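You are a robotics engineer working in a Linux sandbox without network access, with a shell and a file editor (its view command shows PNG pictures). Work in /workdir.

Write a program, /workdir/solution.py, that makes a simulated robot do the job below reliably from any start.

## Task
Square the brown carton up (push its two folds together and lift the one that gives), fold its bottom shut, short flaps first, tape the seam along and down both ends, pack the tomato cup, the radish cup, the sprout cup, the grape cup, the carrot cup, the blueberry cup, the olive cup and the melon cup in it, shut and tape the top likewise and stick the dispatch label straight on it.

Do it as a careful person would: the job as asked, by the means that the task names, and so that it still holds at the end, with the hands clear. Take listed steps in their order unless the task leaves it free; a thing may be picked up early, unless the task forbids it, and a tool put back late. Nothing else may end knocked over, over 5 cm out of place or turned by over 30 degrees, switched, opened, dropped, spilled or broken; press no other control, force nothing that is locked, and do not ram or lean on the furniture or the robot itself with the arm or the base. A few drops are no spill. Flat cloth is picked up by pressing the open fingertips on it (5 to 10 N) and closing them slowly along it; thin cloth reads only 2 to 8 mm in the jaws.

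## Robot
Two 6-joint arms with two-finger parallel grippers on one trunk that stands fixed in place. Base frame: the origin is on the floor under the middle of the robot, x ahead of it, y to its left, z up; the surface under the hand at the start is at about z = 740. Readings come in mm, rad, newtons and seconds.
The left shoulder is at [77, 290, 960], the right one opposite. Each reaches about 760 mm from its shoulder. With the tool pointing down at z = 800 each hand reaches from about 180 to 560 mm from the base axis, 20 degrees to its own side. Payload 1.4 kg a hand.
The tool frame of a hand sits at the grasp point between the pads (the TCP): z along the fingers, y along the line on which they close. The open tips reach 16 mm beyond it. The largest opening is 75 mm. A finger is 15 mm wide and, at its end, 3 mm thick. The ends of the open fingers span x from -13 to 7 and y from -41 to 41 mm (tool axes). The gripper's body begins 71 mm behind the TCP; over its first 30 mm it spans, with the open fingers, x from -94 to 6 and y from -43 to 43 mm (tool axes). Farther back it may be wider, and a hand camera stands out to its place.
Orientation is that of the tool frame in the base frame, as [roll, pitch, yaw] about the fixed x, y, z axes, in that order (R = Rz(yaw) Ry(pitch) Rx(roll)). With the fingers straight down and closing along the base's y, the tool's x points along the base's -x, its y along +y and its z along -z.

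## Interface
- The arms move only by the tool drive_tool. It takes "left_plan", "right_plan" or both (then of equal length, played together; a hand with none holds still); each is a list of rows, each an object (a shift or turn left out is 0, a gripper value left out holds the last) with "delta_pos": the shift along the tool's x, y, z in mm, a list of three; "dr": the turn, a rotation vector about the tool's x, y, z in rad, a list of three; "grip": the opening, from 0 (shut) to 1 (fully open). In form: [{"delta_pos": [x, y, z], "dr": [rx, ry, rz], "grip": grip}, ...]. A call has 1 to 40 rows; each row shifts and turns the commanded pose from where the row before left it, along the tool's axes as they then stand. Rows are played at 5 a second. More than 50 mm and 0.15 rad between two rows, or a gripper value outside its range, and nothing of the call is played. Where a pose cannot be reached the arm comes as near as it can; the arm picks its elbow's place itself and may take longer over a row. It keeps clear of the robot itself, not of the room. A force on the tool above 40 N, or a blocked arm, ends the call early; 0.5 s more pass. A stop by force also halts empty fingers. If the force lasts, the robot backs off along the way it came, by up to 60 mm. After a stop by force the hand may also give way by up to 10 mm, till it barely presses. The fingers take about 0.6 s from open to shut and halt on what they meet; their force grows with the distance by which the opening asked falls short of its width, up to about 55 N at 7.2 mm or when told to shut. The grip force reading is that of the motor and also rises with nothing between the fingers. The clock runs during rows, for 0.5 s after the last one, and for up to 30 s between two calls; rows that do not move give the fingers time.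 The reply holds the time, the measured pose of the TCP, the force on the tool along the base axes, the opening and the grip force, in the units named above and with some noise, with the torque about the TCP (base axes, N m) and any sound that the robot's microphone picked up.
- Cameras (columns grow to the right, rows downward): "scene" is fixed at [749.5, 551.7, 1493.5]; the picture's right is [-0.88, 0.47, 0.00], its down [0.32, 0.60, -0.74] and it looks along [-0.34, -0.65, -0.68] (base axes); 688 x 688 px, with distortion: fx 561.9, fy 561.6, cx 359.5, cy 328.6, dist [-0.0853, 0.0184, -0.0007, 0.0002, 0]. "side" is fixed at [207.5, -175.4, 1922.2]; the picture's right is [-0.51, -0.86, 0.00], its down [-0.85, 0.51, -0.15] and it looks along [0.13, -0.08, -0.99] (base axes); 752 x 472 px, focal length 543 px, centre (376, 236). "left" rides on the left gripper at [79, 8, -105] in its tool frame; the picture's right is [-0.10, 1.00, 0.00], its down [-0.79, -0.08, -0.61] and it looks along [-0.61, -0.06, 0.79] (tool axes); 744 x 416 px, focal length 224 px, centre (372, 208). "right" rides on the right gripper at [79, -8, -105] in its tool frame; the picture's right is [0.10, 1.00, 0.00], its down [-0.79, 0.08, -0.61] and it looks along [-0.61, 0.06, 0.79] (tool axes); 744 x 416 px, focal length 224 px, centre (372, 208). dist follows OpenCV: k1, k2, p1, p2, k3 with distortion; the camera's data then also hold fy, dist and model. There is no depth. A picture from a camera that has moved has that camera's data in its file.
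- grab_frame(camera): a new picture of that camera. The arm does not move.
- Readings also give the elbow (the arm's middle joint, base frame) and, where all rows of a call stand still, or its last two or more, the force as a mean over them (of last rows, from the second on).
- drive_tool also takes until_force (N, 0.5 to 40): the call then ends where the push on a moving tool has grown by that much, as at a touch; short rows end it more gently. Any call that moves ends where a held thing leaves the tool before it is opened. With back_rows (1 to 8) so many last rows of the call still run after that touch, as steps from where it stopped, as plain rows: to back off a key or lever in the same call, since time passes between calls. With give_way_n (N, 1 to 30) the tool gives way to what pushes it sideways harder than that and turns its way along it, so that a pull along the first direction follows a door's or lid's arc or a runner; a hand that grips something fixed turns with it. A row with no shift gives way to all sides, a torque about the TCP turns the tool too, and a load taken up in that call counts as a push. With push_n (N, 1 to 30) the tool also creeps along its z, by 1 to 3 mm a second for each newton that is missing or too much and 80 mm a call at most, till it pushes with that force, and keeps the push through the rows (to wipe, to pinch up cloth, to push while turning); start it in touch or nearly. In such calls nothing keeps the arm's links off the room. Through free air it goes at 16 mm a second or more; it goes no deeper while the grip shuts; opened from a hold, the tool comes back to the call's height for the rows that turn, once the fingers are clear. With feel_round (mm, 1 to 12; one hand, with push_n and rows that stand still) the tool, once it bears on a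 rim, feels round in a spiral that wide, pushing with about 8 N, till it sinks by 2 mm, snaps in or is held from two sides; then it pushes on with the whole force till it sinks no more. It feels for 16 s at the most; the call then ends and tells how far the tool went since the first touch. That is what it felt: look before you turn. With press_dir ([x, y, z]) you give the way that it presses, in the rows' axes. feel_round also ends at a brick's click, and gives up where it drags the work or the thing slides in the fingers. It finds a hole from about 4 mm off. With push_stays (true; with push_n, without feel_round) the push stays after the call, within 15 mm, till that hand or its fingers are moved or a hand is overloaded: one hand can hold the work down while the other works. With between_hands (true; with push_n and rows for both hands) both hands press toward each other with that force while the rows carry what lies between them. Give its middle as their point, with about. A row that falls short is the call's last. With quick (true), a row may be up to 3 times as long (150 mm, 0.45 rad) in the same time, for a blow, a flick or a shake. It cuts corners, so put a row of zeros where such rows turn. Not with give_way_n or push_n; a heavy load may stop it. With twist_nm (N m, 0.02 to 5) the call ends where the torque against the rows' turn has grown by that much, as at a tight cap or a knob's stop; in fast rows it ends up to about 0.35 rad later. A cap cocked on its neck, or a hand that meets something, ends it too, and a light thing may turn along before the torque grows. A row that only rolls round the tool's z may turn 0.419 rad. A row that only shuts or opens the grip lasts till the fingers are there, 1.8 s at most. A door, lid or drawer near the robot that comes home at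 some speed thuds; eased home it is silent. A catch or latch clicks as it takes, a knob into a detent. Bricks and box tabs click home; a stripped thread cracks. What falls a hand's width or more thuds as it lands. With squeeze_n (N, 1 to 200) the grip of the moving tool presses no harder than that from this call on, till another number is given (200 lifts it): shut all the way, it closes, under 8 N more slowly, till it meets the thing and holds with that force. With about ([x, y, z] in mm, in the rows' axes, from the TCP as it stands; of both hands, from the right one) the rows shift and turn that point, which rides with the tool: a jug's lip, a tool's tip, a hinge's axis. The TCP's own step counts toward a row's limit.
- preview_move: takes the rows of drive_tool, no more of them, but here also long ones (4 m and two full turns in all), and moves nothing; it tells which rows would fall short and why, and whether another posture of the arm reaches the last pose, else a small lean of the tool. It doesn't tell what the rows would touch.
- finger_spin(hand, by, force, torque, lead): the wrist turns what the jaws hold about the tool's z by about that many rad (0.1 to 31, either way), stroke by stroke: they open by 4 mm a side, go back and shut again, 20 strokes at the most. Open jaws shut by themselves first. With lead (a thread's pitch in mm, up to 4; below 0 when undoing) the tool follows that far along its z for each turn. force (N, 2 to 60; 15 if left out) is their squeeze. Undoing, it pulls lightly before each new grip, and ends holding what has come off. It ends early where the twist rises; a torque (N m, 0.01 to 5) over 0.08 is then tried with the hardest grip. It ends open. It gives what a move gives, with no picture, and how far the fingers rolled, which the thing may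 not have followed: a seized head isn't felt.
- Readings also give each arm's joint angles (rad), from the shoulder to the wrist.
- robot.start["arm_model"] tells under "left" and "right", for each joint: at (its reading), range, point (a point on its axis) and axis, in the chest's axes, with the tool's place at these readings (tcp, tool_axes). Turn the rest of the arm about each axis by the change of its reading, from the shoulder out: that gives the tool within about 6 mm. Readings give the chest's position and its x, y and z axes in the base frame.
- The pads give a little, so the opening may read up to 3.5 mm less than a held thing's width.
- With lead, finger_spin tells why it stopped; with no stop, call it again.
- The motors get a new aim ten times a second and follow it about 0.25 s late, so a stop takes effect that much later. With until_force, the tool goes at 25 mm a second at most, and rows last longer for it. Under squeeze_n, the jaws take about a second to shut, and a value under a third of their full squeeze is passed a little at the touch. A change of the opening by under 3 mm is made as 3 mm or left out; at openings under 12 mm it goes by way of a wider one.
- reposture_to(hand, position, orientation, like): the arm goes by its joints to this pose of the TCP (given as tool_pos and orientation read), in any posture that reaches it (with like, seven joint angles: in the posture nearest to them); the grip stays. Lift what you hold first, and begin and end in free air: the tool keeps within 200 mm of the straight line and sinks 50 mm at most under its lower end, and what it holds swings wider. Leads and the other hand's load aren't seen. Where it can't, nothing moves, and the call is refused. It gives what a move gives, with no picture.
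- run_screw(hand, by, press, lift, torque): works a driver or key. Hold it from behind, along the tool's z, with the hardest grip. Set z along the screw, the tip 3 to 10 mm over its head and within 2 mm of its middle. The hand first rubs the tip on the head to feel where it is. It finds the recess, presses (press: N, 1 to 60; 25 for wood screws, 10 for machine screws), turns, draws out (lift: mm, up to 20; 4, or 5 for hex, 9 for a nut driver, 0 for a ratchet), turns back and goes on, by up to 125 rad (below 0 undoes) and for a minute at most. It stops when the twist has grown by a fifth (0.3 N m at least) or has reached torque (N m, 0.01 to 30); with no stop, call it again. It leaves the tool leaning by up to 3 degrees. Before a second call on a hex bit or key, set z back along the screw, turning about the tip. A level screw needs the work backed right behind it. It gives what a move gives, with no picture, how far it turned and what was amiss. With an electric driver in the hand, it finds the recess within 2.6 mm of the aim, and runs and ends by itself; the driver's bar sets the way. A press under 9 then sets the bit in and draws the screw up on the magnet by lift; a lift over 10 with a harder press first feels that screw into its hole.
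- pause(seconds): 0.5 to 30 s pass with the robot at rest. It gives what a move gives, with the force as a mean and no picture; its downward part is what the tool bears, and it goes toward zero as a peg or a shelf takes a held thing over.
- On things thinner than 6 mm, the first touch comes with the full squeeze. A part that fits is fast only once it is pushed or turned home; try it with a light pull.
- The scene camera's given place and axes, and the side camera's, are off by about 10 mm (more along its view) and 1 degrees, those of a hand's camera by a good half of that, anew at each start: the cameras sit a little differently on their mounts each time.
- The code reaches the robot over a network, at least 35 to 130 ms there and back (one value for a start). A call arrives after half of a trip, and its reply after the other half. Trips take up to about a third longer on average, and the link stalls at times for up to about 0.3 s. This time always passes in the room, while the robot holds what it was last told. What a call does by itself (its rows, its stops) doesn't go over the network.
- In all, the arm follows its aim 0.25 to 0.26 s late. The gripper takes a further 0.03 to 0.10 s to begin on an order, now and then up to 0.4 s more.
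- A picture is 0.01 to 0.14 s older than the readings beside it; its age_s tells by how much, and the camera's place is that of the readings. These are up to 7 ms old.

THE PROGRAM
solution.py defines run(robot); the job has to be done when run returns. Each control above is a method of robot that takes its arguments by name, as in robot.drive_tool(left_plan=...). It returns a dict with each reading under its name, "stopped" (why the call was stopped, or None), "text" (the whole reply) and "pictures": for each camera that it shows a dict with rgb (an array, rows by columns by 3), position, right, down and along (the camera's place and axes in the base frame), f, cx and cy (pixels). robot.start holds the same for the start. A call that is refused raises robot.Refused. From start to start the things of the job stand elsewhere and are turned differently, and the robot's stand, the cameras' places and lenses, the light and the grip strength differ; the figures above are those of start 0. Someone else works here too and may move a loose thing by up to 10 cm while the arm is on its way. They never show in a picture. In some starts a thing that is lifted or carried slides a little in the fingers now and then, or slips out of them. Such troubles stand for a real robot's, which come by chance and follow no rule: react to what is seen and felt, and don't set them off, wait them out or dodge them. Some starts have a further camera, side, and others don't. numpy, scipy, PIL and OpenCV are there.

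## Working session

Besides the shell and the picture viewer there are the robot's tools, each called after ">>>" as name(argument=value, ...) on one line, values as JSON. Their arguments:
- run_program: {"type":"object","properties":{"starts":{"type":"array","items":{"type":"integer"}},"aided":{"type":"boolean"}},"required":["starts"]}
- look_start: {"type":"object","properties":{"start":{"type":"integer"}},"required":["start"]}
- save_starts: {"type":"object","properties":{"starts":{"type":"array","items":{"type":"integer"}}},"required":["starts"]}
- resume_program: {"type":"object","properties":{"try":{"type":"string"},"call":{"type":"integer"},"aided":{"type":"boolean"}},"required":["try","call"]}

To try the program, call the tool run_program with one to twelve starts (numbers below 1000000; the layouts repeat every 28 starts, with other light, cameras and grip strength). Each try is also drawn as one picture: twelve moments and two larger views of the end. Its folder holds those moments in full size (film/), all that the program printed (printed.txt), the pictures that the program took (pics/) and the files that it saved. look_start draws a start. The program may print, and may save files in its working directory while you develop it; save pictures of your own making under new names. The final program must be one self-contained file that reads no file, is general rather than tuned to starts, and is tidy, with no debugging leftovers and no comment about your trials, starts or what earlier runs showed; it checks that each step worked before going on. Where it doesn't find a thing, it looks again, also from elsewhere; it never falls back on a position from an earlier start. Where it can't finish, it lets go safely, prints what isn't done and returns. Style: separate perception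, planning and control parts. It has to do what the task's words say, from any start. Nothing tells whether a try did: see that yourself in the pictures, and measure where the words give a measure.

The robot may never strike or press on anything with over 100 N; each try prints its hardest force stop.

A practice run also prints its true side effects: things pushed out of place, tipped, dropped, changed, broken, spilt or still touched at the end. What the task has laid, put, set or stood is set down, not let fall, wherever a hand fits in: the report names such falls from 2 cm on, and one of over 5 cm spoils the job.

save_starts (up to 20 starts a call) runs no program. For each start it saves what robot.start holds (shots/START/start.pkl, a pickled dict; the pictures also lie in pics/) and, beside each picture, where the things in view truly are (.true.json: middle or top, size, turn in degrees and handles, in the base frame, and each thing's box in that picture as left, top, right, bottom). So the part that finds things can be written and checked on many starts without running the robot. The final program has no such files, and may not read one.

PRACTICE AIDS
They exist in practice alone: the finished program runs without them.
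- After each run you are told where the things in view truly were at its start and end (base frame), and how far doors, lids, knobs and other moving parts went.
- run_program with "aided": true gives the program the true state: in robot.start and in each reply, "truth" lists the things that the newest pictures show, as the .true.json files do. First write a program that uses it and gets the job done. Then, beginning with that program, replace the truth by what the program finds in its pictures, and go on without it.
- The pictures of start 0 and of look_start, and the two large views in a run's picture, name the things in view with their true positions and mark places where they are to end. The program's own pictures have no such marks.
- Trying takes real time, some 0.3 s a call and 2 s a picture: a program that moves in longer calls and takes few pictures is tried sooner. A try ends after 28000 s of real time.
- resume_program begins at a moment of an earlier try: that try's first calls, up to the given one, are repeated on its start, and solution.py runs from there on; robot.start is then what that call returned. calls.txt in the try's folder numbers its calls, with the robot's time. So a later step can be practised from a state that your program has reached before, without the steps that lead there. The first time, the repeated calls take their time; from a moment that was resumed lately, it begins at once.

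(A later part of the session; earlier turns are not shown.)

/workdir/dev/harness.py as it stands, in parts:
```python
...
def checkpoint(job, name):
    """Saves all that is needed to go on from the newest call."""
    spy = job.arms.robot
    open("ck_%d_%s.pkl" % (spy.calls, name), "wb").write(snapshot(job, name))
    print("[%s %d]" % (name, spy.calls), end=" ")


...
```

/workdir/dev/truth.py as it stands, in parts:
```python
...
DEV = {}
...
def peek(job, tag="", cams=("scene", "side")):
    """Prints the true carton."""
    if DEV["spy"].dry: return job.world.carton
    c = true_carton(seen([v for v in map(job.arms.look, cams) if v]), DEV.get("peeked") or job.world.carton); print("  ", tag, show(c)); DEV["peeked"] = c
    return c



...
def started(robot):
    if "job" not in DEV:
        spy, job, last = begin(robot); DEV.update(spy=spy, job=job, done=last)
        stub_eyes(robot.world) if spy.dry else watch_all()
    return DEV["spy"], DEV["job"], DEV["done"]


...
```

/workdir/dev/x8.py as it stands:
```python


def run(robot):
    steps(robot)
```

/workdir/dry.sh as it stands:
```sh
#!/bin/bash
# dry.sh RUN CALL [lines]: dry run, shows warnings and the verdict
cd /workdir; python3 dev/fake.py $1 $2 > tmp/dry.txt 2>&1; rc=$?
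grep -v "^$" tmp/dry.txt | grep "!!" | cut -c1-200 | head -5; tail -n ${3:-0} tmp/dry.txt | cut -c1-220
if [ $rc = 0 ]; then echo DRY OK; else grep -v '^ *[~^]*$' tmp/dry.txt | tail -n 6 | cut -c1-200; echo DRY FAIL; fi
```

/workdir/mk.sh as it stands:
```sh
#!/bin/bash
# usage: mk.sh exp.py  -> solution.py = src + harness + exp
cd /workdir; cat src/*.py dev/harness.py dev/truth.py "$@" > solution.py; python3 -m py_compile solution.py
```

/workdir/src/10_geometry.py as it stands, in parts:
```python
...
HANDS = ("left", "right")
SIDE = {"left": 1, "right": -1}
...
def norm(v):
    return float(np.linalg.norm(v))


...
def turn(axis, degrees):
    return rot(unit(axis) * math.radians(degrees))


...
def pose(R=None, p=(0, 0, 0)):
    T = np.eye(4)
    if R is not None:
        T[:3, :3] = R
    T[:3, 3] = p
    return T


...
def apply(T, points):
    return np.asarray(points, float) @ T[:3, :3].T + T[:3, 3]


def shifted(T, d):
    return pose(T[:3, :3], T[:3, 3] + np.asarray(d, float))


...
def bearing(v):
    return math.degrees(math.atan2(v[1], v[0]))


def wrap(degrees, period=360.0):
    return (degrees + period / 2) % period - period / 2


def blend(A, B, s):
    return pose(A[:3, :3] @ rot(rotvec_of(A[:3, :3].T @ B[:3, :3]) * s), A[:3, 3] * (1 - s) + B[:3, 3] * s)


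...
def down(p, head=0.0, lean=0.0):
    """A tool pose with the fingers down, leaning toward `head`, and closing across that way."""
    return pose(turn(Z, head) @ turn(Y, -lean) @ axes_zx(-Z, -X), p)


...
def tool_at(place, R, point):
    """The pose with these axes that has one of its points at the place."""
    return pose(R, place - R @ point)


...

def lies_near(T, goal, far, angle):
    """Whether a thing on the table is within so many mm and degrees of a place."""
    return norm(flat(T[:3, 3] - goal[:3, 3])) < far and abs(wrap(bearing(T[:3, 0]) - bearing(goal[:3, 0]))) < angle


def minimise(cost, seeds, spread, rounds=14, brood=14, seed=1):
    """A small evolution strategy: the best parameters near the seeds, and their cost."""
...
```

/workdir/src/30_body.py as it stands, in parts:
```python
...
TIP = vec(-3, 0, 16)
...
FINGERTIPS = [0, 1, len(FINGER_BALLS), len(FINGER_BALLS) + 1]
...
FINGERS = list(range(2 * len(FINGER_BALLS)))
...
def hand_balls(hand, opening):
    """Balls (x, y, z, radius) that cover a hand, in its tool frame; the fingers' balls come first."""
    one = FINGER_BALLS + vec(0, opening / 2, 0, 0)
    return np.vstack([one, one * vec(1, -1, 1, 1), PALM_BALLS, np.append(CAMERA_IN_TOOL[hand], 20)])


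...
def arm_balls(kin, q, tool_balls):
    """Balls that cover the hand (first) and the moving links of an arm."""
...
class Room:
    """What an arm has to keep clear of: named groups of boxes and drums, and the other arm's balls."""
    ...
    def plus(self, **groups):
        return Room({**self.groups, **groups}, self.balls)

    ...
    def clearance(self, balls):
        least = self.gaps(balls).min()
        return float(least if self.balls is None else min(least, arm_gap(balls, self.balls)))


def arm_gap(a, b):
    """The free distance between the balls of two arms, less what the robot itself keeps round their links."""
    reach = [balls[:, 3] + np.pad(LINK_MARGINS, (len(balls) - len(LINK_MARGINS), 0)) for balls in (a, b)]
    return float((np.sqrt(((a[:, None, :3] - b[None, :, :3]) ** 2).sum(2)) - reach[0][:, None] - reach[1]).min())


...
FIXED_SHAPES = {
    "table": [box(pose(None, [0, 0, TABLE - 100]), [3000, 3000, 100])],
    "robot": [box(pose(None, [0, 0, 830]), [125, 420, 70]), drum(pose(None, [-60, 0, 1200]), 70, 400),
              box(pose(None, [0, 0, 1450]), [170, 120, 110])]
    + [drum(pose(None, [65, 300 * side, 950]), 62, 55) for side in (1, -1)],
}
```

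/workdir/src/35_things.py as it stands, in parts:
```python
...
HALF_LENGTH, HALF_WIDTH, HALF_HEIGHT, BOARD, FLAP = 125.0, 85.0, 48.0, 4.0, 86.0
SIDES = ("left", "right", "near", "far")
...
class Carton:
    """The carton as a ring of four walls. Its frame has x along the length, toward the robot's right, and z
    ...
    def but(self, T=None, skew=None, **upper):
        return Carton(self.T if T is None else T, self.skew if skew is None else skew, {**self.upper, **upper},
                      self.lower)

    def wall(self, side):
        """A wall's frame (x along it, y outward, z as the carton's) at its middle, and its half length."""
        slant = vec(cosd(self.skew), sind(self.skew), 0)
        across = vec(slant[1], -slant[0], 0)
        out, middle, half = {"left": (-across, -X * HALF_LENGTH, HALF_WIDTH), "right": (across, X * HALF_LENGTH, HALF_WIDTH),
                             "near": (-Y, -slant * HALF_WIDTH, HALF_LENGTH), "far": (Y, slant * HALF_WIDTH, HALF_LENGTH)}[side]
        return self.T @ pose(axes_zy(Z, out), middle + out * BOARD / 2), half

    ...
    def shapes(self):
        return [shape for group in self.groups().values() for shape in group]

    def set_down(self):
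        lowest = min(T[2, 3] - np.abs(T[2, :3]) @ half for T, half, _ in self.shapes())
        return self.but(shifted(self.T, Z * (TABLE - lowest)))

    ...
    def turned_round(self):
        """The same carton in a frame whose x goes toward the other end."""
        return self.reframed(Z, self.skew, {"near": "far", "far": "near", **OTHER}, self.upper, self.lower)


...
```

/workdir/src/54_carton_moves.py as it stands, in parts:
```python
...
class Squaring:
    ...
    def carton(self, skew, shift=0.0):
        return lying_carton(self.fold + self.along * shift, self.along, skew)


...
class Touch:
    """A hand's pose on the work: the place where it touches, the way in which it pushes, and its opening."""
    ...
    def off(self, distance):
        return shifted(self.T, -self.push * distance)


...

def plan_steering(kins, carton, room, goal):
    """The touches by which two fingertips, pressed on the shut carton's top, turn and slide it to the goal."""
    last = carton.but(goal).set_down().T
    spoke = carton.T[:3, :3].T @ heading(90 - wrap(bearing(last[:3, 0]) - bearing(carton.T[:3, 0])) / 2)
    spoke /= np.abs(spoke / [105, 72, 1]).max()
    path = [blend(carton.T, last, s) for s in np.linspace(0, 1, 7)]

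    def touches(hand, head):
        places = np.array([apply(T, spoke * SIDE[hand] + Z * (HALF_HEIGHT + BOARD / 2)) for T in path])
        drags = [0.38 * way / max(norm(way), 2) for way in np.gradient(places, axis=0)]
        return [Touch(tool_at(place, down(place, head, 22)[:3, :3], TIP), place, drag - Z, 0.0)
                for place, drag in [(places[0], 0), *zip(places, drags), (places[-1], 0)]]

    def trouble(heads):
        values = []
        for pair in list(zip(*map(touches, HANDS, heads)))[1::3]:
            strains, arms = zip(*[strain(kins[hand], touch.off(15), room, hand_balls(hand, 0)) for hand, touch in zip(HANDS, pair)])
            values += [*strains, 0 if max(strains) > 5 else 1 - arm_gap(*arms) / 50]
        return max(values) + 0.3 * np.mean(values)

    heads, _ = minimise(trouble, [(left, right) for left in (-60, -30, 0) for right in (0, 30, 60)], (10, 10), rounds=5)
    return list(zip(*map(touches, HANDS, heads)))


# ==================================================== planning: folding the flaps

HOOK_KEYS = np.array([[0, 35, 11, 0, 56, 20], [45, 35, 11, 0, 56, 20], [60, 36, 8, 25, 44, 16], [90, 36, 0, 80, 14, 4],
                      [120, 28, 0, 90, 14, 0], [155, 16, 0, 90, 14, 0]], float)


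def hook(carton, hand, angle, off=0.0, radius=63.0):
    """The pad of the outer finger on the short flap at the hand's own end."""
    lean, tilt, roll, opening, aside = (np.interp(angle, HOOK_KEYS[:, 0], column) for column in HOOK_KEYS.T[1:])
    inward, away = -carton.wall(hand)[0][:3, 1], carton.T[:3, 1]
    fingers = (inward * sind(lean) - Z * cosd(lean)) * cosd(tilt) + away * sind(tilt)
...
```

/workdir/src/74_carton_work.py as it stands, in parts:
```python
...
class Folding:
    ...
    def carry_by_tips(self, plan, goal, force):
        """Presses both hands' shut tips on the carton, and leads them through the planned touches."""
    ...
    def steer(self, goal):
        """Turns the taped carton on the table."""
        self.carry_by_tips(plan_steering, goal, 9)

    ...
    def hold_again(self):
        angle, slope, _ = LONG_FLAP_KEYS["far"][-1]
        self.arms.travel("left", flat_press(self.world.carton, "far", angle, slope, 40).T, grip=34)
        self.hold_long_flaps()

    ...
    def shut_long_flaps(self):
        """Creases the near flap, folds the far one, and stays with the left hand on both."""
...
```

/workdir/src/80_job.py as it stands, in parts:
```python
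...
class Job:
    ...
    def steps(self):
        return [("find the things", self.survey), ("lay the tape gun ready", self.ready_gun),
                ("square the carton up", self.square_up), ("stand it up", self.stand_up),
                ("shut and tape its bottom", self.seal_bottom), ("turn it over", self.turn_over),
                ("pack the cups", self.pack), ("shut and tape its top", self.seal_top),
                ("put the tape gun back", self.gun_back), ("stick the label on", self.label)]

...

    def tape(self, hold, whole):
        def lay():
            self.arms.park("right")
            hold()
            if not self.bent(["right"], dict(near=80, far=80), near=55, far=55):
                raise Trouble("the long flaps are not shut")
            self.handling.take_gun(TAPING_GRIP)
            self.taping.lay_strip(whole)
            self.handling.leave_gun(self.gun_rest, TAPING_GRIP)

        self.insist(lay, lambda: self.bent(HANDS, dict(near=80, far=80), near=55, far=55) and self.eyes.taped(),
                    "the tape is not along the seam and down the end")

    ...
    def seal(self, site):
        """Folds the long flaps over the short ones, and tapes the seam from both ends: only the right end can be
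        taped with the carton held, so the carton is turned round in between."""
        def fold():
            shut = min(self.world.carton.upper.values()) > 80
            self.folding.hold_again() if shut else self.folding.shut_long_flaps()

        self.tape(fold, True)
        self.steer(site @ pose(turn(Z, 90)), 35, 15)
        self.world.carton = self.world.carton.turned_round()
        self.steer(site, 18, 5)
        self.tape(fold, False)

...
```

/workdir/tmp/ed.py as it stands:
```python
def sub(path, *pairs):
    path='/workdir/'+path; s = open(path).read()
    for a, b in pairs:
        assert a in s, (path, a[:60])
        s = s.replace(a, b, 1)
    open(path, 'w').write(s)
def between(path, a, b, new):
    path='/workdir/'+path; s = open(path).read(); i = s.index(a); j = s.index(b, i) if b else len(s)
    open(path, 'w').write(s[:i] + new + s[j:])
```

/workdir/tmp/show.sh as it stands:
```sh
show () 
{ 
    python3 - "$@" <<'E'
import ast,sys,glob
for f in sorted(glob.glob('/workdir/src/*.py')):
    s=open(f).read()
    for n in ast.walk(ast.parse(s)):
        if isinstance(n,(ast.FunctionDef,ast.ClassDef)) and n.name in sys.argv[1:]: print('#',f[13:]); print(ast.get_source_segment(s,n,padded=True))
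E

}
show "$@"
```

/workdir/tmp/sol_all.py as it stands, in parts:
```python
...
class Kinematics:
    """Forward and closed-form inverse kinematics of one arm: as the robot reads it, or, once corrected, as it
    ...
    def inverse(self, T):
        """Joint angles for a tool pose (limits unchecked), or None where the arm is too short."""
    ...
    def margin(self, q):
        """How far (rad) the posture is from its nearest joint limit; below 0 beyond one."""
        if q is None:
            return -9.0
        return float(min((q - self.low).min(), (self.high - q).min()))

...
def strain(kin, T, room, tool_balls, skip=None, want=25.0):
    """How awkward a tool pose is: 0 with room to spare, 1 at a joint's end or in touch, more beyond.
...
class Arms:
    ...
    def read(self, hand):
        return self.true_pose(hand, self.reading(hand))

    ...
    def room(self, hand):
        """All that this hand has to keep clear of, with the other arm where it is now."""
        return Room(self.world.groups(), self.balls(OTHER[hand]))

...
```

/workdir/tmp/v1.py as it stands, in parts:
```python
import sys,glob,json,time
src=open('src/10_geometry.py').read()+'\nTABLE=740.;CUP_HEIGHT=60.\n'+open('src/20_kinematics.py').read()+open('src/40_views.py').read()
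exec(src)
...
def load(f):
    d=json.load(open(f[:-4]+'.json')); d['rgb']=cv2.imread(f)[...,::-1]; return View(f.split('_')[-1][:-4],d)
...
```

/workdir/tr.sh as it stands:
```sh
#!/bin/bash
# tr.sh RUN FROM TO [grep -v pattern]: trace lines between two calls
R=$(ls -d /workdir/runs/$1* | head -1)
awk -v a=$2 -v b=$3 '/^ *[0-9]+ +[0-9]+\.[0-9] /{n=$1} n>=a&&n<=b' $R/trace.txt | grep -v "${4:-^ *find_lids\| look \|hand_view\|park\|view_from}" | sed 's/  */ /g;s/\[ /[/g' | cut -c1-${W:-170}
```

```bash
cd /workdir && grep -n "^FINGER_BALLS" -A4 src/30_body.py | cut -c1-200; grep -n "^TIP\|TIP =" src/*.py | head -3; cat tmp/ed.py; cat > tmp/e.py <<'E'
exec(open('/workdir/tmp/ed.py').read())
between('src/54_carton_moves.py','def plan_steering(','# ==================================================== planning: folding the flaps','''def plan_steering(kins, carton, room, goal):
    """The touches by which two fingertips on opposite walls bring the standing carton to the goal. For a wide turn
    they push at opposite ends of these walls; else they hold the carton between them."""
    last = carton.but(goal).set_down()
    path = [carton.but(blend(carton.T, last.T, s)) for s in np.linspace(0, 1, 7)]
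    rooms = [room.plus(carton=stage.shapes()) for stage in path]
    swing = yaw_to(carton.T, goal)
    lever = np.sign(swing) if abs(swing) > WIDE_TURN else 0

    def touches(hand, p):
        side, out = max(SIDES, key=lambda side: last.wall(side)[0][1, 1] * SIDE[hand]), []
        for stage, (head, lean, roll) in zip(path, np.linspace(p[:3], p[3:], len(path))):
            W, half = stage.wall(side)
            place = apply(W, [-lever * (half - 22), BOARD / 2, HALF_HEIGHT - 22])
            out.append(Touch(tool_at(place, down(place, head, lean)[:3, :3] @ turn(Z, roll), TIP), place, -W[:3, 1], 0.0))
        return out

    def trouble(hand, p):
        way, values = touches(hand, p), []
        for touch, near in list(zip(way, rooms))[::2]:
            values.append(strain(kins[hand], touch.off(8), near, hand_balls(hand, 0), FINGERS, 15)[0])
            values.append(3 * ((0.15 if lever else 0.9) - touch.T[:3, 2] @ touch.push))
        values += [strain(kins[hand], way[k].off(30), rooms[k], hand_balls(hand, 0), FINGERS, 15)[0] for k in (0, -1)]
        return max(values) + 0.5 * np.mean(np.maximum(values, 0)) + norm(p[:3] - p[3:]) / 600

    def best(hand):
        seeds = [(-SIDE[hand] * head, lean, roll) * 2 for head in (30, 60, 90, 120) for lean in (15, 40, 70) for roll in (-60, 0, 60)]
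        p, cost = minimise(lambda p: trouble(hand, p), seeds, (15, 8, 20) * 2)
        return touches(hand, p)

    return list(zip(*map(best, HANDS)))


''')
sub('src/10_geometry.py',('''def lies_near(T, goal, far, angle):''','''def yaw_to(T, goal):
    """The turn about the vertical, in degrees, from one pose to another."""
    return wrap(bearing(goal[:3, 0]) - bearing(T[:3, 0]))


def lies_near(T, goal, far, angle):'''),('abs(wrap(bearing(T[:3, 0]) - bearing(goal[:3, 0]))) < angle','abs(yaw_to(T, goal)) < angle'))
E
grep -n "skip\|FINGERS" src/*.py | cut -c1-170; sed -n 1,14p src/54_carton_moves.py
```

```text
9:FINGER_BALLS = np.array([[-3, 1, 12, 4.5], [-5, 2, 3, 9], [-5, 4, -12, 11], [-24, 3, -14, 9], [-6, 8, -32, 13],
10-                         [-27, 7, -34, 12], [-48, 5, -36, 10], [-6, 15, -58, 16], [-34, 15, -58, 16],
11-                         [-60, 14, -58, 16], [-83, 14, -62, 16]], float)
12-FINGERTIPS = [0, 1, len(FINGER_BALLS), len(FINGER_BALLS) + 1]
13-FINGER_ENDS = [k + n for n in (0, len(FINGER_BALLS)) for k in range(4)]
src/30_body.py:6:TIP = vec(-3, 0, 16)

def sub(path, *pairs):
    path='/workdir/'+path; s = open(path).read()
    for a, b in pairs:
        assert a in s, (path, a[:60])
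        s = s.replace(a, b, 1)
    open(path, 'w').write(s)
def between(path, a, b, new):
    path='/workdir/'+path; s = open(path).read(); i = s.index(a); j = s.index(b, i) if b else len(s)
    open(path, 'w').write(s[:i] + new + s[j:])
src/30_body.py:14:FINGERS = list(range(2 * len(FINGER_BALLS)))
src/30_body.py:40:    return np.vstack([one, one * vec(1, -1, 1, 1), hand_balls(hand, opening)[len(FINGERS):]])
src/50_paths.py:91:def strain(kin, T, room, tool_balls, skip=None, want=25.0):
src/50_paths.py:93:    The balls that `skip` picks may touch. Also gives the arm's balls."""
src/50_paths.py:98:    tested = balls if skip is None else np.delete(balls, skip, 0)
src/54_carton_moves.py:105:            gaps[body.names.index("far flap"), FINGERS] = 99


# ========================================== planning: squaring and turning the carton

class Squaring:
    """The hands' poses, and their pushes, that open the flat carton into a tube and bend it past square."""

    def __init__(self, carton, site, lean=0.0):
        self.lean = lean
        self.along, self.toward = unit(flat(carton.T[:3, 0])), unit(flat(carton.T[:3, 2]))
        self.fold = flat(carton.T[:3, 3]) + Z * TABLE - self.along * (HALF_LENGTH + HALF_WIDTH * cosd(carton.skew))
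        self.slide = float(np.clip((site[:3, 3] - self.fold) @ self.along - HALF_LENGTH, 0, 170))

    def tip(self, distance, height, tilt):
```

```bash
cd /workdir && sed -i 's/touch.off(8), near, hand_balls(hand, 0), FINGERS, 15)/touch.off(14), near, hand_balls(hand, 0), FINGERTIPS, 12)/; s/rooms\[k\], hand_balls(hand, 0), FINGERS, 15)/rooms[k], hand_balls(hand, 0), None, 15)/' tmp/e.py && cat >> tmp/e.py <<'E'
sub('src/54_carton_moves.py',('def plan_steering(','WIDE_TURN = 25\n\n\ndef plan_steering('))
sub('src/74_carton_work.py',('''        """Turns the taped carton on the table."""
        self.carry_by_tips(plan_steering, goal, 9)''','''        """Turns the standing carton on the table."""
        self.carry_by_tips(plan_steering, goal, 0.3 if abs(yaw_to(self.world.carton.T, goal)) > WIDE_TURN else 4)'''))
sub('src/80_job.py',('''        self.steer(site @ pose(turn(Z, 90)), 35, 15)
        self.world.carton = self.world.carton.turned_round()
''','''        self.world.carton = self.world.carton.turned_round()
        self.steer(shifted(site, -X * 30) @ pose(turn(Z, 90)), 35, 15)
'''))
E
python3 tmp/e.py && cat src/*.py > tmp/lib.py && cat > tmp/t1.py <<'E'
import sys,time,pickle; sys.path.insert(0,'/workdir/tmp')
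from lib import *
import lib
np.set_printoptions(precision=2,suppress=True,linewidth=200)
st=pickle.load(open('/workdir/shots/0/start.pkl','rb'))
kins={h:Kinematics(st,h) for h in HANDS}
room=Room(dict(FIXED_SHAPES))
old=lib.minimise
def mm(*a,**k):
    r=old(*a,**k); print('   ',np.round(r[0]),round(r[1],2),end=''); return r
lib.minimise=mm
for low in (0,90):
  site=pose(turn(Z,-88),[410,-82,874])
  mk=lambda T: Carton(T,90,dict.fromkeys(SIDES,90.),dict.fromkeys(SIDES,low)).set_down()
  for dx in (0,-30):
    mid=shifted(site,X*dx)@pose(turn(Z,90))
    for a,b in ((site@pose(turn(Z,186)),mid),(mid,site),(shifted(site,X*15)@pose(turn(Z,12)),site)):
        t=time.time(); s=plan_steering(kins,mk(a),room,b)
        gaps=[]
        for pair in s:
            arms=[strain(kins[h],tc.T,room,hand_balls(h,0))[1] for h,tc in zip(HANDS,pair)]
            gaps.append(arm_gap(*arms) if all(a is not None for a in arms) else -99)
        print(' low',low,dx,'gap',round(min(gaps)),'%.1fs'%(time.time()-t))
E
python3 tmp/t1.py
```

```text
    [-26.  44.  -7. -33.  54.  -5.] 0.02    [74. 21. 61. 72. 25. 67.] 1.11 low 0 0 gap 182 1.2s
    [-48.  57.  22. -49.  59.  24.] 0.0    [79. 44. 82. 65. 43. 19.] 1.22 low 0 0 gap 201 1.1s
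    [-90.  70.   0. -90.  70.   0.] 0.0    [82. 69. 16. 82. 66. 14.] 0.11 low 0 0 gap 255 1.1s
    [-26.  44.  -7. -33.  54.  -5.] 0.02    [74. 21. 61. 72. 25. 67.] 1.11 low 0 -30 gap 182 1.1s
    [-57.  57.  31. -57.  56.  30.] 0.0    [89. 55. 86. 78. 66. 36.] 0.87 low 0 -30 gap 217 1.1s
    [-90.  70.   0. -90.  70.   0.] 0.0    [82. 69. 16. 82. 66. 14.] 0.11 low 0 -30 gap 255 1.1s
    [-44.  54.  18. -47.  58.  20.] 0.01    [86. 20. 72. 80. 46. 38.] 0.88 low 90 0 gap 186 1.1s
    [-49.  48.   7. -51.  48.   7.] 0.0    [100.  51. -17.  73.  42.  13.] 1.07 low 90 0 gap 213 1.1s
    [-90.  70.   0. -90.  70.   0.] 0.0    [86. 69. 19. 81. 67. 21.] 0.04 low 90 0 gap 256 1.1s
    [-44.  54.  18. -47.  58.  20.] 0.01    [88. 22. 76. 76. 48. 49.] 0.88 low 90 -30 gap 195 1.1s
    [-58.  51.   7. -58.  49.  13.] 0.22    [92. 44. 83. 93. 44. 81.] 0.71 low 90 -30 gap 222 1.1s
    [-90.  70.   0. -90.  70.   0.] 0.0    [86. 69. 19. 81. 67. 21.] 0.04 low 90 -30 gap 256 1.1s
```

```bash
cd /workdir && cat >> tmp/t1.py <<'E'
        if dx==-30 and abs(yaw_to(a,b))>25:
          for pair,k in zip(s,range(7)):
            if k%2: continue
            tc=pair[1]; q=kins['right'].inverse(tc.off(14)); c=mk(a).but(blend(mk(a).T,mk(b).T,k/6))
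            print('       ',np.round(tc.place),'into %.2f'%(tc.T[:3,2]@tc.push),'margin %.2f'%kins['right'].margin(q),q,'clear %.0f'%room.plus(c=c.shapes()).clearance(np.delete(arm_balls(kins['right'],q,hand_balls('right',0)),FINGERTIPS,0)))
E
python3 tmp/t1.py | grep -A4 " -30" | grep -v "^--" | cut -c1-150; bash tmp/show.sh margin
```

```text
    [-26.  44.  -7. -33.  54.  -5.] 0.02    [74. 21. 61. 72. 25. 67.] 1.11 low 0 -30 gap 182 1.0s
        [ 512. -172.  900.] into -0.15 margin 0.24 [ 0.15  0.93  0.76  1.29  1.23 -0.04] clear 2
        [ 439. -212.  900.] into 0.05 margin 0.50 [ 0.05  0.53  1.44  1.04  1.2  -0.1 ] clear 5
        [ 354. -213.  900.] into 0.25 margin 0.64 [ 0.03  0.18  1.92  0.9   1.18 -0.07] clear 8
        [ 280. -175.  900.] into 0.39 margin 0.73 [ 0.17 -0.13  2.25  0.81  1.19  0.13] clear 11
    [-57.  57.  31. -57.  56.  30.] 0.0    [89. 55. 86. 78. 66. 36.] 0.87 low 0 -30 gap 217 1.0s
        [ 511. -140.  900.] into -0.04 margin 0.30 [ 0.02  1.05  0.81  1.24  0.62 -0.  ] clear 4
        [ 474. -198.  900.] into 0.34 margin 0.36 [-0.12  0.84  1.2   1.18  0.55 -0.44] clear 12
        [ 415. -225.  900.] into 0.67 margin 0.44 [-0.23  0.58  1.64  1.09  0.5  -0.84] clear 20
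        [ 352. -213.  900.] into 0.88 margin 0.40 [-0.28  0.28  2.09  0.92  0.43 -1.11] clear 26
    [-90.  70.   0. -90.  70.   0.] 0.0    [82. 69. 16. 82. 66. 14.] 0.11 low 0 -30 gap 255 1.1s
    [-44.  54.  18. -47.  58.  20.] 0.01    [86. 20. 72. 80. 46. 38.] 0.88 low 90 0 gap 186 1.0s
    [-49.  48.   7. -51.  48.   7.] 0.0    [100.  51. -17.  73.  42.  13.] 1.07 low 90 0 gap 213 1.0s
    [-90.  70.   0. -90.  70.   0.] 0.0    [86. 69. 19. 81. 67. 21.] 0.04 low 90 0 gap 256 1.1s
    [-44.  54.  18. -47.  58.  20.] 0.01    [88. 22. 76. 76. 48. 49.] 0.88 low 90 -30 gap 195 1.0s
        [ 512. -172.  816.] into -0.06 margin 0.36 [ 0.14  1.08  0.82  1.17  1.19 -0.06] clear 4
        [ 439. -212.  816.] into 0.16 margin 0.70 [-0.    0.7   1.56  0.83  1.04 -0.29] clear 7
        [ 354. -213.  816.] into 0.46 margin 0.85 [-0.09  0.39  2.1   0.58  0.89 -0.45] clear 13
        [ 280. -175.  816.] into 0.71 margin 0.47 [-0.04  0.09  2.59  0.25  0.76 -0.43] clear 20
    [-58.  51.   7. -58.  49.  13.] 0.22    [92. 44. 83. 93. 44. 81.] 0.71 low 90 -30 gap 222 1.0s
        [ 511. -140.  816.] into 0.00 margin 0.41 [ 0.07  1.15  0.83  1.12  0.8  -0.07] clear 5
        [ 474. -198.  816.] into 0.36 margin 0.43 [-0.06  1.    1.14  1.11  0.8  -0.28] clear 13
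        [ 415. -225.  816.] into 0.61 margin 0.53 [-0.14  0.79  1.54  1.    0.82 -0.41] clear 18
        [ 352. -213.  816.] into 0.70 margin 0.70 [-0.14  0.56  1.93  0.84  0.82 -0.43] clear 19
    [-90.  70.   0. -90.  70.   0.] 0.0    [86. 69. 19. 81. 67. 21.] 0.04 low 90 -30 gap 256 1.1s
# 20_kinematics.py
    def margin(self, q):
        """How far (rad) the posture is from its nearest joint limit; below 0 beyond one."""
        if q is None:
            return -9.0
        return float(min((q - self.low).min(), (self.high - q).min()))
```

```bash
cd /workdir && python3 - <<'E'
exec(open('/workdir/tmp/ed.py').read())
sub('src/54_carton_moves.py',("values.append(3 * ((0.15 if lever else 0.9) - touch.T[:3, 2] @ touch.push))","values.append(0 if lever else 3 * (0.9 - touch.T[:3, 2] @ touch.push))"),
("""        p, cost = minimise(lambda p: trouble(hand, p), seeds, (15, 8, 20) * 2)
        return touches(hand, p)""","""        return touches(hand, minimise(lambda p: trouble(hand, p), seeds, (15, 8, 20) * 2)[0])"""))
sub('src/80_job.py',('''        def fold():
            shut = min(self.world.carton.upper.values()) > 80
            self.folding.hold_again() if shut else self.folding.shut_long_flaps()

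        self.tape(fold, True)''','''        self.tape(True)'''),("self.tape(fold, False)","self.tape(False)"),("def tape(self, hold, whole):","def tape(self, whole):"),
('''            hold()
''','''            if min(self.world.carton.upper.values()) > 80:
                self.folding.hold_again()
            else:
                self.folding.shut_long_flaps()
'''))
E
sed -n '/^def started/,$p' dev/truth.py | head -70
```

```text
def started(robot):
    if "job" not in DEV:
        spy, job, last = begin(robot); DEV.update(spy=spy, job=job, done=last)
        stub_eyes(robot.world) if spy.dry else watch_all()
    return DEV["spy"], DEV["job"], DEV["done"]


def with_moment(f):
    def g(self, *a, **k):
        if "job" in DEV: moment(DEV["job"])
        return f(self, *a, **k)
    g.__name__ = f.__name__
    return g
for _n in ("drive", "look", "pause", "anchor"): setattr(Arms, _n, with_moment(getattr(Arms, _n)))


def steps(robot, until=None):
    spy, job, last = started(robot)
    names = [f.__name__ for _, f in job.steps()]
    for name in names[names.index(last) + 1 if last in names else 0:]:
        log("=====", name)
        try: getattr(job, name)()
        except Trouble as e: print("FAILED in", name, "call", spy.calls, e); log(traceback.format_exc()); DEV["failed"] = True; break
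        except Exception: print("FAILED in", name, "call", spy.calls, "".join(traceback.format_exc().splitlines(True)[-7:])); DEV["failed"] = True; break
        DEV["done"] = name; checkpoint(job, name)
        if name == until: break
    return spy, job


def why(kin, T, room, tool_balls, skip=None):
    q = kin.inverse(T)
    if q is None: return "unreachable"
    b = arm_balls(kin, q, tool_balls); g = room.gaps(b)
    if skip is not None: g[:, skip] = 999
    s, k = np.unravel_index(g.argmin(), g.shape); m = np.minimum(q - kin.low, kin.high - q)
    other = "" if room.balls is None else " arm %.0f" % arm_gap(b, room.balls)
    return "j%d %.2f %s/b%d %.0f%s" % (m.argmin(), m.min(), room.names[s], k, g.min(), other)


def gun_true(t, guess):
    def G(p): return pose(rot(p[3:]) @ guess[:3, :3], guess[:3, 3] + p[:3])
    def res(p):
        g = G(p); u = g[:3, 0]
        return np.r_[g[:3, 3] - t['handles'][0], apply(g, [93.2, 17.5, 0]) - t['centre'], wrap(bearing(u) - t['yaw']) * min(1, norm(u[:2]) * 3 + 0.2),
                     math.degrees(math.acos(g[2, 2])) - t['tilt'], p[3:] * 3]
    return G(least_squares(res, np.zeros(6), x_scale=[1, 1, 1, .01, .01, .01]).x)


def watch_tape(cams=("scene",)):
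    _roll = Taping.roll
    def roll(self, *st, **k):
        _roll(self, *st, **k); heard = self.arms.heard
        if DEV["spy"].dry: return
        t = seen([v for v in map(self.arms.look, cams) if v]); G0 = self.arms.read("right") @ inv(self.grip); c = self.world.carton
        s = "   %-28s read %s" % (st[-1], apply(inv(c.T), apply(G0, ROLLER)).round())
        if "red tape gun" in t:
            G = gun_true(t["red tape gun"], G0); s += " true %s b%.0f" % (apply(inv(c.T), apply(G, ROLLER)).round(), math.degrees(math.atan2(-G[2, 0], G[2, 1])))
        k = true_carton(t, c); print(s, "c", (inv(c.T) @ k.T)[:2, 3].round(), round(bearing(k.T[:3, 0])), round(k.upper["near"]), round(k.upper["far"]), heard[7:12])
    Taping.roll = roll


def cups_in(job):
    c = job.world.carton
    return " ".join("%s%s%s" % (n[:2], apply(inv(c.T), k["centre"])[:2].round().astype(int), "t%d" % k["tilt"] if k["tilt"] else "") for n, k in DEV["spy"].truth.items() if n.endswith(" cup") and abs(apply(inv(c.T), k["centre"])[0]) < 130)




_travel = Arms.travel
def travel_logged(self, hand, goal, grip=None, room=None, pace=1.0):
```

```bash
cd /workdir && cat > dev/x9.py <<'E'


def run(robot):
    spy, job, last = started(robot)
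    site = job.site
    job.world.carton = job.world.carton.turned_round()
    job.steer(shifted(site, -X * 30) @ pose(turn(Z, 90)), 35, 15); peek(job, "mid")
    job.steer(site, 18, 5); peek(job, "end")
    job.tape(False)
    DEV["done"] = "seal_bottom"; checkpoint(job, "seal_bottom")
    steps(robot)
E
./mk.sh dev/x8.py && ./dry.sh start 1 3; ./mk.sh dev/x9.py; grep -n "^26[0-3] " runs/109_start94/trace.txt | cut -c1-80
```

```text
[survey 2] [ready_gun 19] [square_up 135] [stand_up 149] [seal_bottom 314] [turn_over 341] [pack 560] [seal_top 764] [gun_back 779] [label 804] t=1421
DRY OK
371:260 558.8 look side lbf=97 lw=92 fbf=90 rbf=91 bbf=90 ([324.0, -94.0, 874.0]
378:261 562.4 hand_view:2034   R[ 390 -252  996] e[-1 -1  0] a1 F[-1  0  2] o51.
379:262 562.4 look right rbf=91 rw=92 fbf=90 lbf=97 bbf=90 ([324.0, -94.0, 874.0
381:263 566.8 carry_by_tips:2431 L[461   5 969] e[0 0 1] a0 F[ 7 -5  3] o0.0 
```

>>> resume_program(try="109_start94", call=262, aided=true)

```text
start 94: the program ran to its end; ended at 1685 s after 586 calls; force stops 0; side effects: none; picture: runs/110_start94/film.png
truly, at the start (base frame, mm): brown carton middle [485.0, 65.0, 742.0], turned -90.0 degrees; tomato cup middle [374.0, 297.0, 770.0], turned 28.0 degrees; brown carton inside top [443.0, 65.0, 828.0], turned -90.0 degrees; radish cup middle [534.0, -580.0, 770.0], turned 1.0 degrees; sprout cup middle [373.0, 399.0, 770.0], turned 3.0 degrees; grape cup middle [672.0, 159.0, 770.0], turned 95.0 degrees; carrot cup middle [452.0, 387.0, 770.0], turned 155.0 degrees; blueberry cup middle [649.0, 358.0, 770.0], turned -7.0 degrees; olive cup middle [700.0, 28.0, 770.0], turned -163.0 degrees; melon cup middle [806.0, 327.0, 770.0], turned -148.0 degrees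; dispatch label middle [560.0, -475.0, 815.0], turned -90.0 degrees; brown carton back bottom flap middle [394.0, -105.0, 752.0], turned to 0.0 degrees (shut 90.0, open 0.0); brown carton front bottom flap middle [394.0, 65.0, 742.0], turned to 0.0 degrees (shut 90.0, open 0.0); brown carton left bottom flap middle [398.0, 105.0, 749.0], turned to 0.0 degrees (shut 90.0, open 0.0); brown carton back wall middle [485.0, -105.0, 752.0], turned to 178.0 degrees (shut 90.0, open 0.0); brown carton left wall middle [485.0, 105.0, 749.0], turned to 2.0 degrees (shut 90.0, open 0.0)
truly, at the end (base frame, mm): brown carton middle [405.0, 4.0, 790.0], turned 4.0 degrees; dispatch label middle [560.0, -475.0, 815.0], turned -90.0 degrees; brown carton back top flap middle [411.0, -127.0, 838.0], turned to 90.1 degrees (shut 90.0, open 0.0); brown carton left top flap middle [326.0, -89.0, 834.0], turned to 89.9 degrees (shut 90.0, open 0.0); brown carton back wall middle [414.0, -170.0, 790.0], turned to 89.1 degrees (shut 90.0, open 0.0); brown carton front top flap middle [408.0, -39.0, 838.0], turned to 90.2 degrees (shut 90.0, open 0.0); brown carton left wall middle [283.0, -92.0, 790.0], turned to 90.9 degrees (shut 90.0, open 0.0); brown carton right top flap middle [493.0, -76.0, 834.0], turned to 89.9 degrees (shut 90.0, open 0.0); red tape gun middle [401.0, -474.0, 769.0], turned -112.0 degrees; label feeder middle [586.0, -475.0, 777.0], turned -90.0 degrees
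truly, parts that move: brown carton back bottom flap turns from 90 (shut) to 0 (open) degrees: 0 at the start, -7.5 to 90.4 on the way, 90 at the end; brown carton front bottom flap turns from 90 (shut) to 0 (open) degrees: 0 at the start, -1.5 to 90.6 on the way, 90 at the end; brown carton left bottom flap turns from 90 (shut) to 0 (open) degrees: 0 at the start, 0 to 159.6 on the way, 89.7 at the end; brown carton back wall turns from 90 (shut) to 0 (open) degrees: 178 at the start, 45 to 178 on the way, 89.1 at the end; brown carton left wall turns from 90 (shut) to 0 (open) degrees: 2 at the start, 2 to 117.1 on the way, 90.9 at the end; brown carton left top flap turns from 90 (shut) to 0 (open) degrees: 0 at the start, -0.3 to 107.3 on the way, 89.9 at the end; brown carton front top flap turns from 90 (shut) to 0 (open) degrees: 0 at the start, 0 to 90.3 on the way, 90.2 at the end; brown carton back top flap turns from 90 (shut) to 0 (open) degrees: 0 at the start, -7.2 to 90.3 on the way, 90.1 at the end
resumed at 262 off 1.0
   mid at [390. -81. 874.] yaw -0 pitch -0 roll 0 skew 92 up [91, 95, 90, 90] low [0, 0, 0, 0]
   end at [412. -84. 874.] yaw -90 pitch -0 roll -0 skew 92 up [91, 96, 90, 90] low [0, 0, 0, 0]
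[seal_bottom 339] [turn_over 366] [pack 653] Trouble: no clear way for the left arm
Trouble: no clear way for the left arm
Trouble: no clear way for the left arm
FAILED in seal_top call 848 the carton does not turn on the table
```

```bash
cd /workdir && W=175 ./tr.sh 110 808 836 | head -40
```

```text
808 1628.7 let_go:1968 L[279 -19 899] e[2 0 0] a1 F[0 0 -3] o0.0 
809 1629.8 let_go:1969 L[278 -19 899] e[2 0 0] a1 F[0 1 -2] o15.0 
810 1630.6 let_go:1968 R[309 -267 980] e[3 -3 -1] a1 F[1 -1 -1] o0.0 
811 1631.7 let_go:1969 R[309 -267 979] e[3 -2 -1] a1 F[-2 3 0] o15.0 
813 1636.7 anchor left
 fit_carton 0.95 at [411. -82. 793.] yaw 4 pitch 0 roll 0 skew 89 up [89, 88, 90, 88] low [95, 91, 88, 89]
 true at [410. -83. 790.] yaw 4 pitch -0 roll 0 skew 89 up [90, 90, 90, 90] low [95, 91, 88, 89]
819 1646.4 carry_by_tips:2447 L[235 -30 838] e[-5 -11 9] a11 F[0 0 4] o0.0 left hand out of reach, approached as far as the arm can: row 25 (row 25: the arm would meet the rob
820 1648.6 carry_by_tips:2447 L[267 -31 885] e[1 -1 -1] a1 F[2 -5 -1] o0.0 
821 1649.6 carry_by_tips:2447 L[244 -22 842] e[4 -2 13] a2 F[1 0 2] o0.0 left hand out of reach, approached as far as the arm can: row 2 (row 2: the arm would meet the robot's
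822 1650.5 carry_by_tips:2447 L[269 -27 885] e[2 3 -1] a0 F[0 0 -3] o0.0 
823 1651.5 carry_by_tips:2447 L[248 -20 841] e[8 -1 12] a1 F[0 0 3] o0.0 left hand out of reach, approached as far as the arm can: row 2 (row 2: the arm would meet the robot's
824 1652.6 carry_by_tips:2447 L[268 -31 885] e[2 -2 -1] a1 F[0 0 -4] o0.0 
 ?? carry_by_tips:2447 left [241. -19. 829.] j2 0.63 robot/b33 17 arm 213: no clear way for the left arm
825 1653.4 let_go:1968 L[268 -31 885] e[2 -2 -1] a1 F[1 -1 -3] o0.0 
826 1654.5 let_go:1969 L[269 -31 885] e[2 -1 -1] a1 F[-1 0 -2] o15.0 
828 1660.2 anchor left
 fit_carton 0.95 at [411. -82. 793.] yaw 4 pitch 0 roll 0 skew 89 up [89, 88, 90, 87] low [95, 91, 88, 89]
 true at [410. -83. 790.] yaw 4 pitch -0 roll 0 skew 89 up [90, 90, 90, 90] low [95, 91, 88, 89]
834 1669.8 carry_by_tips:2447 L[234 -33 838] e[-7 -13 9] a11 F[-1 0 2] o0.0 left hand out of reach, approached as far as the arm can: row 25 (row 25: the arm would meet the ro
835 1672.0 carry_by_tips:2447 L[269 -29 886] e[3 0 0] a1 F[1 -2 -2] o0.0 
836 1672.9 carry_by_tips:2447 L[248 -22 841] e[7 -3 12] a1 F[0 0 3] o0.0 left hand out of reach, approached as far as the arm can: row 2 (row 2: the arm would meet the robot's
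```

```bash
cd /workdir && sed -n 1,90p src/50_paths.py; sed -n '/^class Room/,/^class \|^def /p' src/30_body.py
```

```text
# ============================================== planning: ways and viewpoints

class PathPlanner:
    """Free moves of one arm in joint space: straight if that is clear, else by two random trees."""

    WEIGHTS = vec(1.0, 1.0, 0.8, 0.55, 0.5, 0.4)

    def __init__(self, kin, room, tool_balls, seed=0):
        self.kin, self.room, self.tool_balls = kin, room, tool_balls
        self.random = np.random.default_rng(seed)
        self.low, self.high = kin.low + 0.1, kin.high - 0.1
        self.low[4], self.high[4], self.high[2] = kin.low[4] + 0.2, kin.high[4] - 0.2, kin.high[2] - 0.35
        self.ends, self.margin = [], 0.0

    def clearance(self, q):
        return self.room.clearance(arm_balls(self.kin, q, self.tool_balls))

    def distance(self, a, b):
        return np.sqrt((((a - b) * self.WEIGHTS) ** 2).sum(-1))

    def free(self, q):
        """Near the ends the path may be as tight as they are; elsewhere it keeps the margin."""
        need = min([self.margin] + [c - 1 + 60 * self.distance(q, end) for end, c in self.ends])
        return self.clearance(q) >= need

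    def open_between(self, a, b):
        count = max(1, math.ceil(self.distance(a, b) / 0.035))
        order = sorted(range(1, count + 1), key=lambda k: -(k & -k))
        return all(self.free(a + (b - a) * k / count) for k in order)

    def plan(self, start, goal):
        self.ends = [(start, self.clearance(start)), (goal, self.clearance(goal))]
        for self.margin, rounds in ((35, 250), (20, 500), (8, 1500)):
            path = [start, goal] if self.open_between(start, goal) else self.grow(start, goal, rounds)
            if path:
                return self.shorten(path)
        return None

    def sample(self, start, goal, spread):
        middle = start + (goal - start) * self.random.random()
        return np.clip(middle + self.random.normal(0, spread, 6) / np.sqrt(self.WEIGHTS), self.low, self.high)

    def grow(self, start, goal, rounds):
        trees = [([start], [-1]), ([goal], [-1])]
        for k in range(rounds):
            mine, other = trees[k % 2], trees[1 - k % 2]
            target = self.sample(start, goal, self.random.choice([0.15, 0.3, 0.6]))
            if self.extend(mine, target, 2) is not None and self.extend(other, mine[0][-1], 30):
                halves = []
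                for nodes, parents in trees:
                    chain, at = [], len(nodes) - 1
                    while at >= 0:
                        chain.append(nodes[at])
                        at = parents[at]
                    halves.append(chain)
                return halves[0][::-1] + halves[1][1:]
        return None

    def extend(self, tree, target, steps):
        """True if the tree has reached the target, False if it came nearer, None if it is stuck."""
        nodes, parents = tree
        at, result = int(np.argmin(self.distance(np.array(nodes), target))), None
        for _ in range(steps):
            far = self.distance(nodes[at], target)
            q = nodes[at] + (target - nodes[at]) * min(1.0, 0.16 / max(far, 1e-9))
            if not self.open_between(nodes[at], q):
                break
            nodes.append(q)
            parents.append(at)
            at, result = len(nodes) - 1, far <= 0.16
            if result:
                break
        return result

    def shorten(self, path):
        for _ in range(40 if len(path) > 2 else 0):
            if len(path) < 3:
                break
            i, j = sorted(self.random.choice(len(path) - 1, 2, replace=False))
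            a = path[i] + (path[i + 1] - path[i]) * self.random.random()
            b = path[j] + (path[j + 1] - path[j]) * self.random.random()
            if self.open_between(path[i], path[j + 1]):
                path = path[:i + 1] + path[j + 1:]
            elif self.open_between(a, b):
                path = path[:i + 1] + [a, b] + path[j + 1:]
        return path


class Room:
    """What an arm has to keep clear of: named groups of boxes and drums, and the other arm's balls."""

    def __init__(self, groups, balls=None):
        self.groups = groups
        shapes = [s for group in groups.values() for s in group]
        self.names = [name for name, group in groups.items() for _ in group]
        self.axes = np.array([s[0][:3, :3] for s in shapes])
        self.offsets = np.einsum("sj,sjk->sk", np.array([s[0][:3, 3] for s in shapes]), self.axes)[:, None]
        self.halves = np.array([s[1] for s in shapes])[:, None]
        self.round = np.array([s[2] for s in shapes])
        self.balls = balls

    def without(self, *names):
        return Room({k: v for k, v in self.groups.items() if k not in names}, self.balls)

    def plus(self, **groups):
        return Room({**self.groups, **groups}, self.balls)

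    def gaps(self, balls):
        """The free distance from each shape (rows) to each ball (columns)."""
        local = np.abs(balls[:, :3] @ self.axes - self.offsets)
        local[self.round, :, 0] = np.hypot(local[self.round, :, 0], local[self.round, :, 1])
        local[self.round, :, 1] = 0
        out = local - self.halves
        return np.sqrt((np.maximum(out, 0) ** 2).sum(2)) + np.minimum(out.max(2), 0) - balls[:, 3]

    def clearance(self, balls):
        least = self.gaps(balls).min()
        return float(least if self.balls is None else min(least, arm_gap(balls, self.balls)))


def arm_gap(a, b):
```

```bash
cd /workdir && grep -h "^819 \|^80[2-7] " runs/110*/trace.txt | cut -c100-330; sed -n 1,60p src/30_body.py; grep -h -o "would meet the [a-z' ]*" runs/*/trace.txt | sort | uniq -c
```

```text
, approached as far as the arm can: row 22 (row 22: the arm would meet the robot's body; short by 18.0 mm an

pproached as far as the arm can: row 3 (row 3: the arm would meet the robot's body; short by 9.0 mm and 0

oached as far as the arm can: row 3 (row 3: the arm would meet the robot's body; short by 10.0 mm and 

h, approached as far as the arm can: row 25 (row 25: the arm would meet the robot's body; short by 10.0 mm an


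# ======================================================= models: the robot

TABLE = 740.0
TIP = vec(-3, 0, 16)
FULL_OPENING = 75.0
CAMERA_IN_TOOL = {"left": vec(79, 8, -105), "right": vec(79, -8, -105)}
FINGER_BALLS = np.array([[-3, 1, 12, 4.5], [-5, 2, 3, 9], [-5, 4, -12, 11], [-24, 3, -14, 9], [-6, 8, -32, 13],
                         [-27, 7, -34, 12], [-48, 5, -36, 10], [-6, 15, -58, 16], [-34, 15, -58, 16],
                         [-60, 14, -58, 16], [-83, 14, -62, 16]], float)
FINGERTIPS = [0, 1, len(FINGER_BALLS), len(FINGER_BALLS) + 1]
FINGER_ENDS = [k + n for n in (0, len(FINGER_BALLS)) for k in range(4)]
FINGERS = list(range(2 * len(FINGER_BALLS)))
PALM_BALLS = np.array([[-12, 26, -84, 20], [-12, -26, -84, 20], [-76, 26, -84, 20], [-76, -26, -84, 20],
                       [-44, 18, -92, 28], [-44, -18, -92, 28], [-44, 0, -128, 35], [-44, 0, -166, 36],
                       [12, 0, -98, 14], [38, 0, -101, 9], [57, 0, -103, 9]], float)
LINK_MARGINS = vec(10, 10, 10, 10, 16, 28, 28, 28, 8, 8, 8)


def box(T, half):
    return T, np.asarray(half, float), False


def drum(T, radius, half_height):
    return T, vec(radius, radius, half_height), True


def hand_balls(hand, opening):
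    """Balls (x, y, z, radius) that cover a hand, in its tool frame; the fingers' balls come first."""
    one = FINGER_BALLS + vec(0, opening / 2, 0, 0)
    return np.vstack([one, one * vec(1, -1, 1, 1), PALM_BALLS, np.append(CAMERA_IN_TOOL[hand], 20)])


def close_hand(hand, opening):
    """Like hand_balls, for tight places: the fingers as points on their edges."""
    edges = [np.linspace([x0, y0, 16, 0], [x1, y1, -57, 0], 11) for x0, x1 in ((-12, -96), (-5, -45), (2, 5))
             for y0, y1 in ((0, 0), (3.5, 27))]
    one = np.vstack(edges) + vec(0, opening / 2, 0, 0)
    return np.vstack([one, one * vec(1, -1, 1, 1), hand_balls(hand, opening)[len(FINGERS):]])


def placed(T, balls):
    return np.column_stack([apply(T, balls[:, :3]), balls[:, 3]])


def arm_balls(kin, q, tool_balls):
    """Balls that cover the hand (first) and the moving links of an arm."""
    links = kin.chain(q)
    shoulder, elbow, pitch = (apply(links[k], kin.points[k + 1]) for k in range(3))
    wrist = apply(links[3], kin.wrist0)
    motor = wrist + 1.4 * (apply(links[3], kin.points[4]) - wrist)
    along = unit(pitch - elbow)
    knee = elbow + 14 * along + 56 * cross(along, links[0][:3, :3] @ kin.side0)
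    centres = [motor, (motor + pitch) / 2] + [pitch + (knee - pitch) * s for s in (0, 0.2, 0.4, 0.6, 0.8, 1)] \
        + [elbow + (shoulder - elbow) * s for s in (0, 0.15, 0.3)]
    radii = [36, 36, 42, 38, 38, 42, 48, 48, 48, 42, 42]
    return np.vstack([placed(links[-1] @ kin.tool0, tool_balls), np.column_stack([centres, radii])])


     37 would meet the other arm
     11 would meet the robot's body
```

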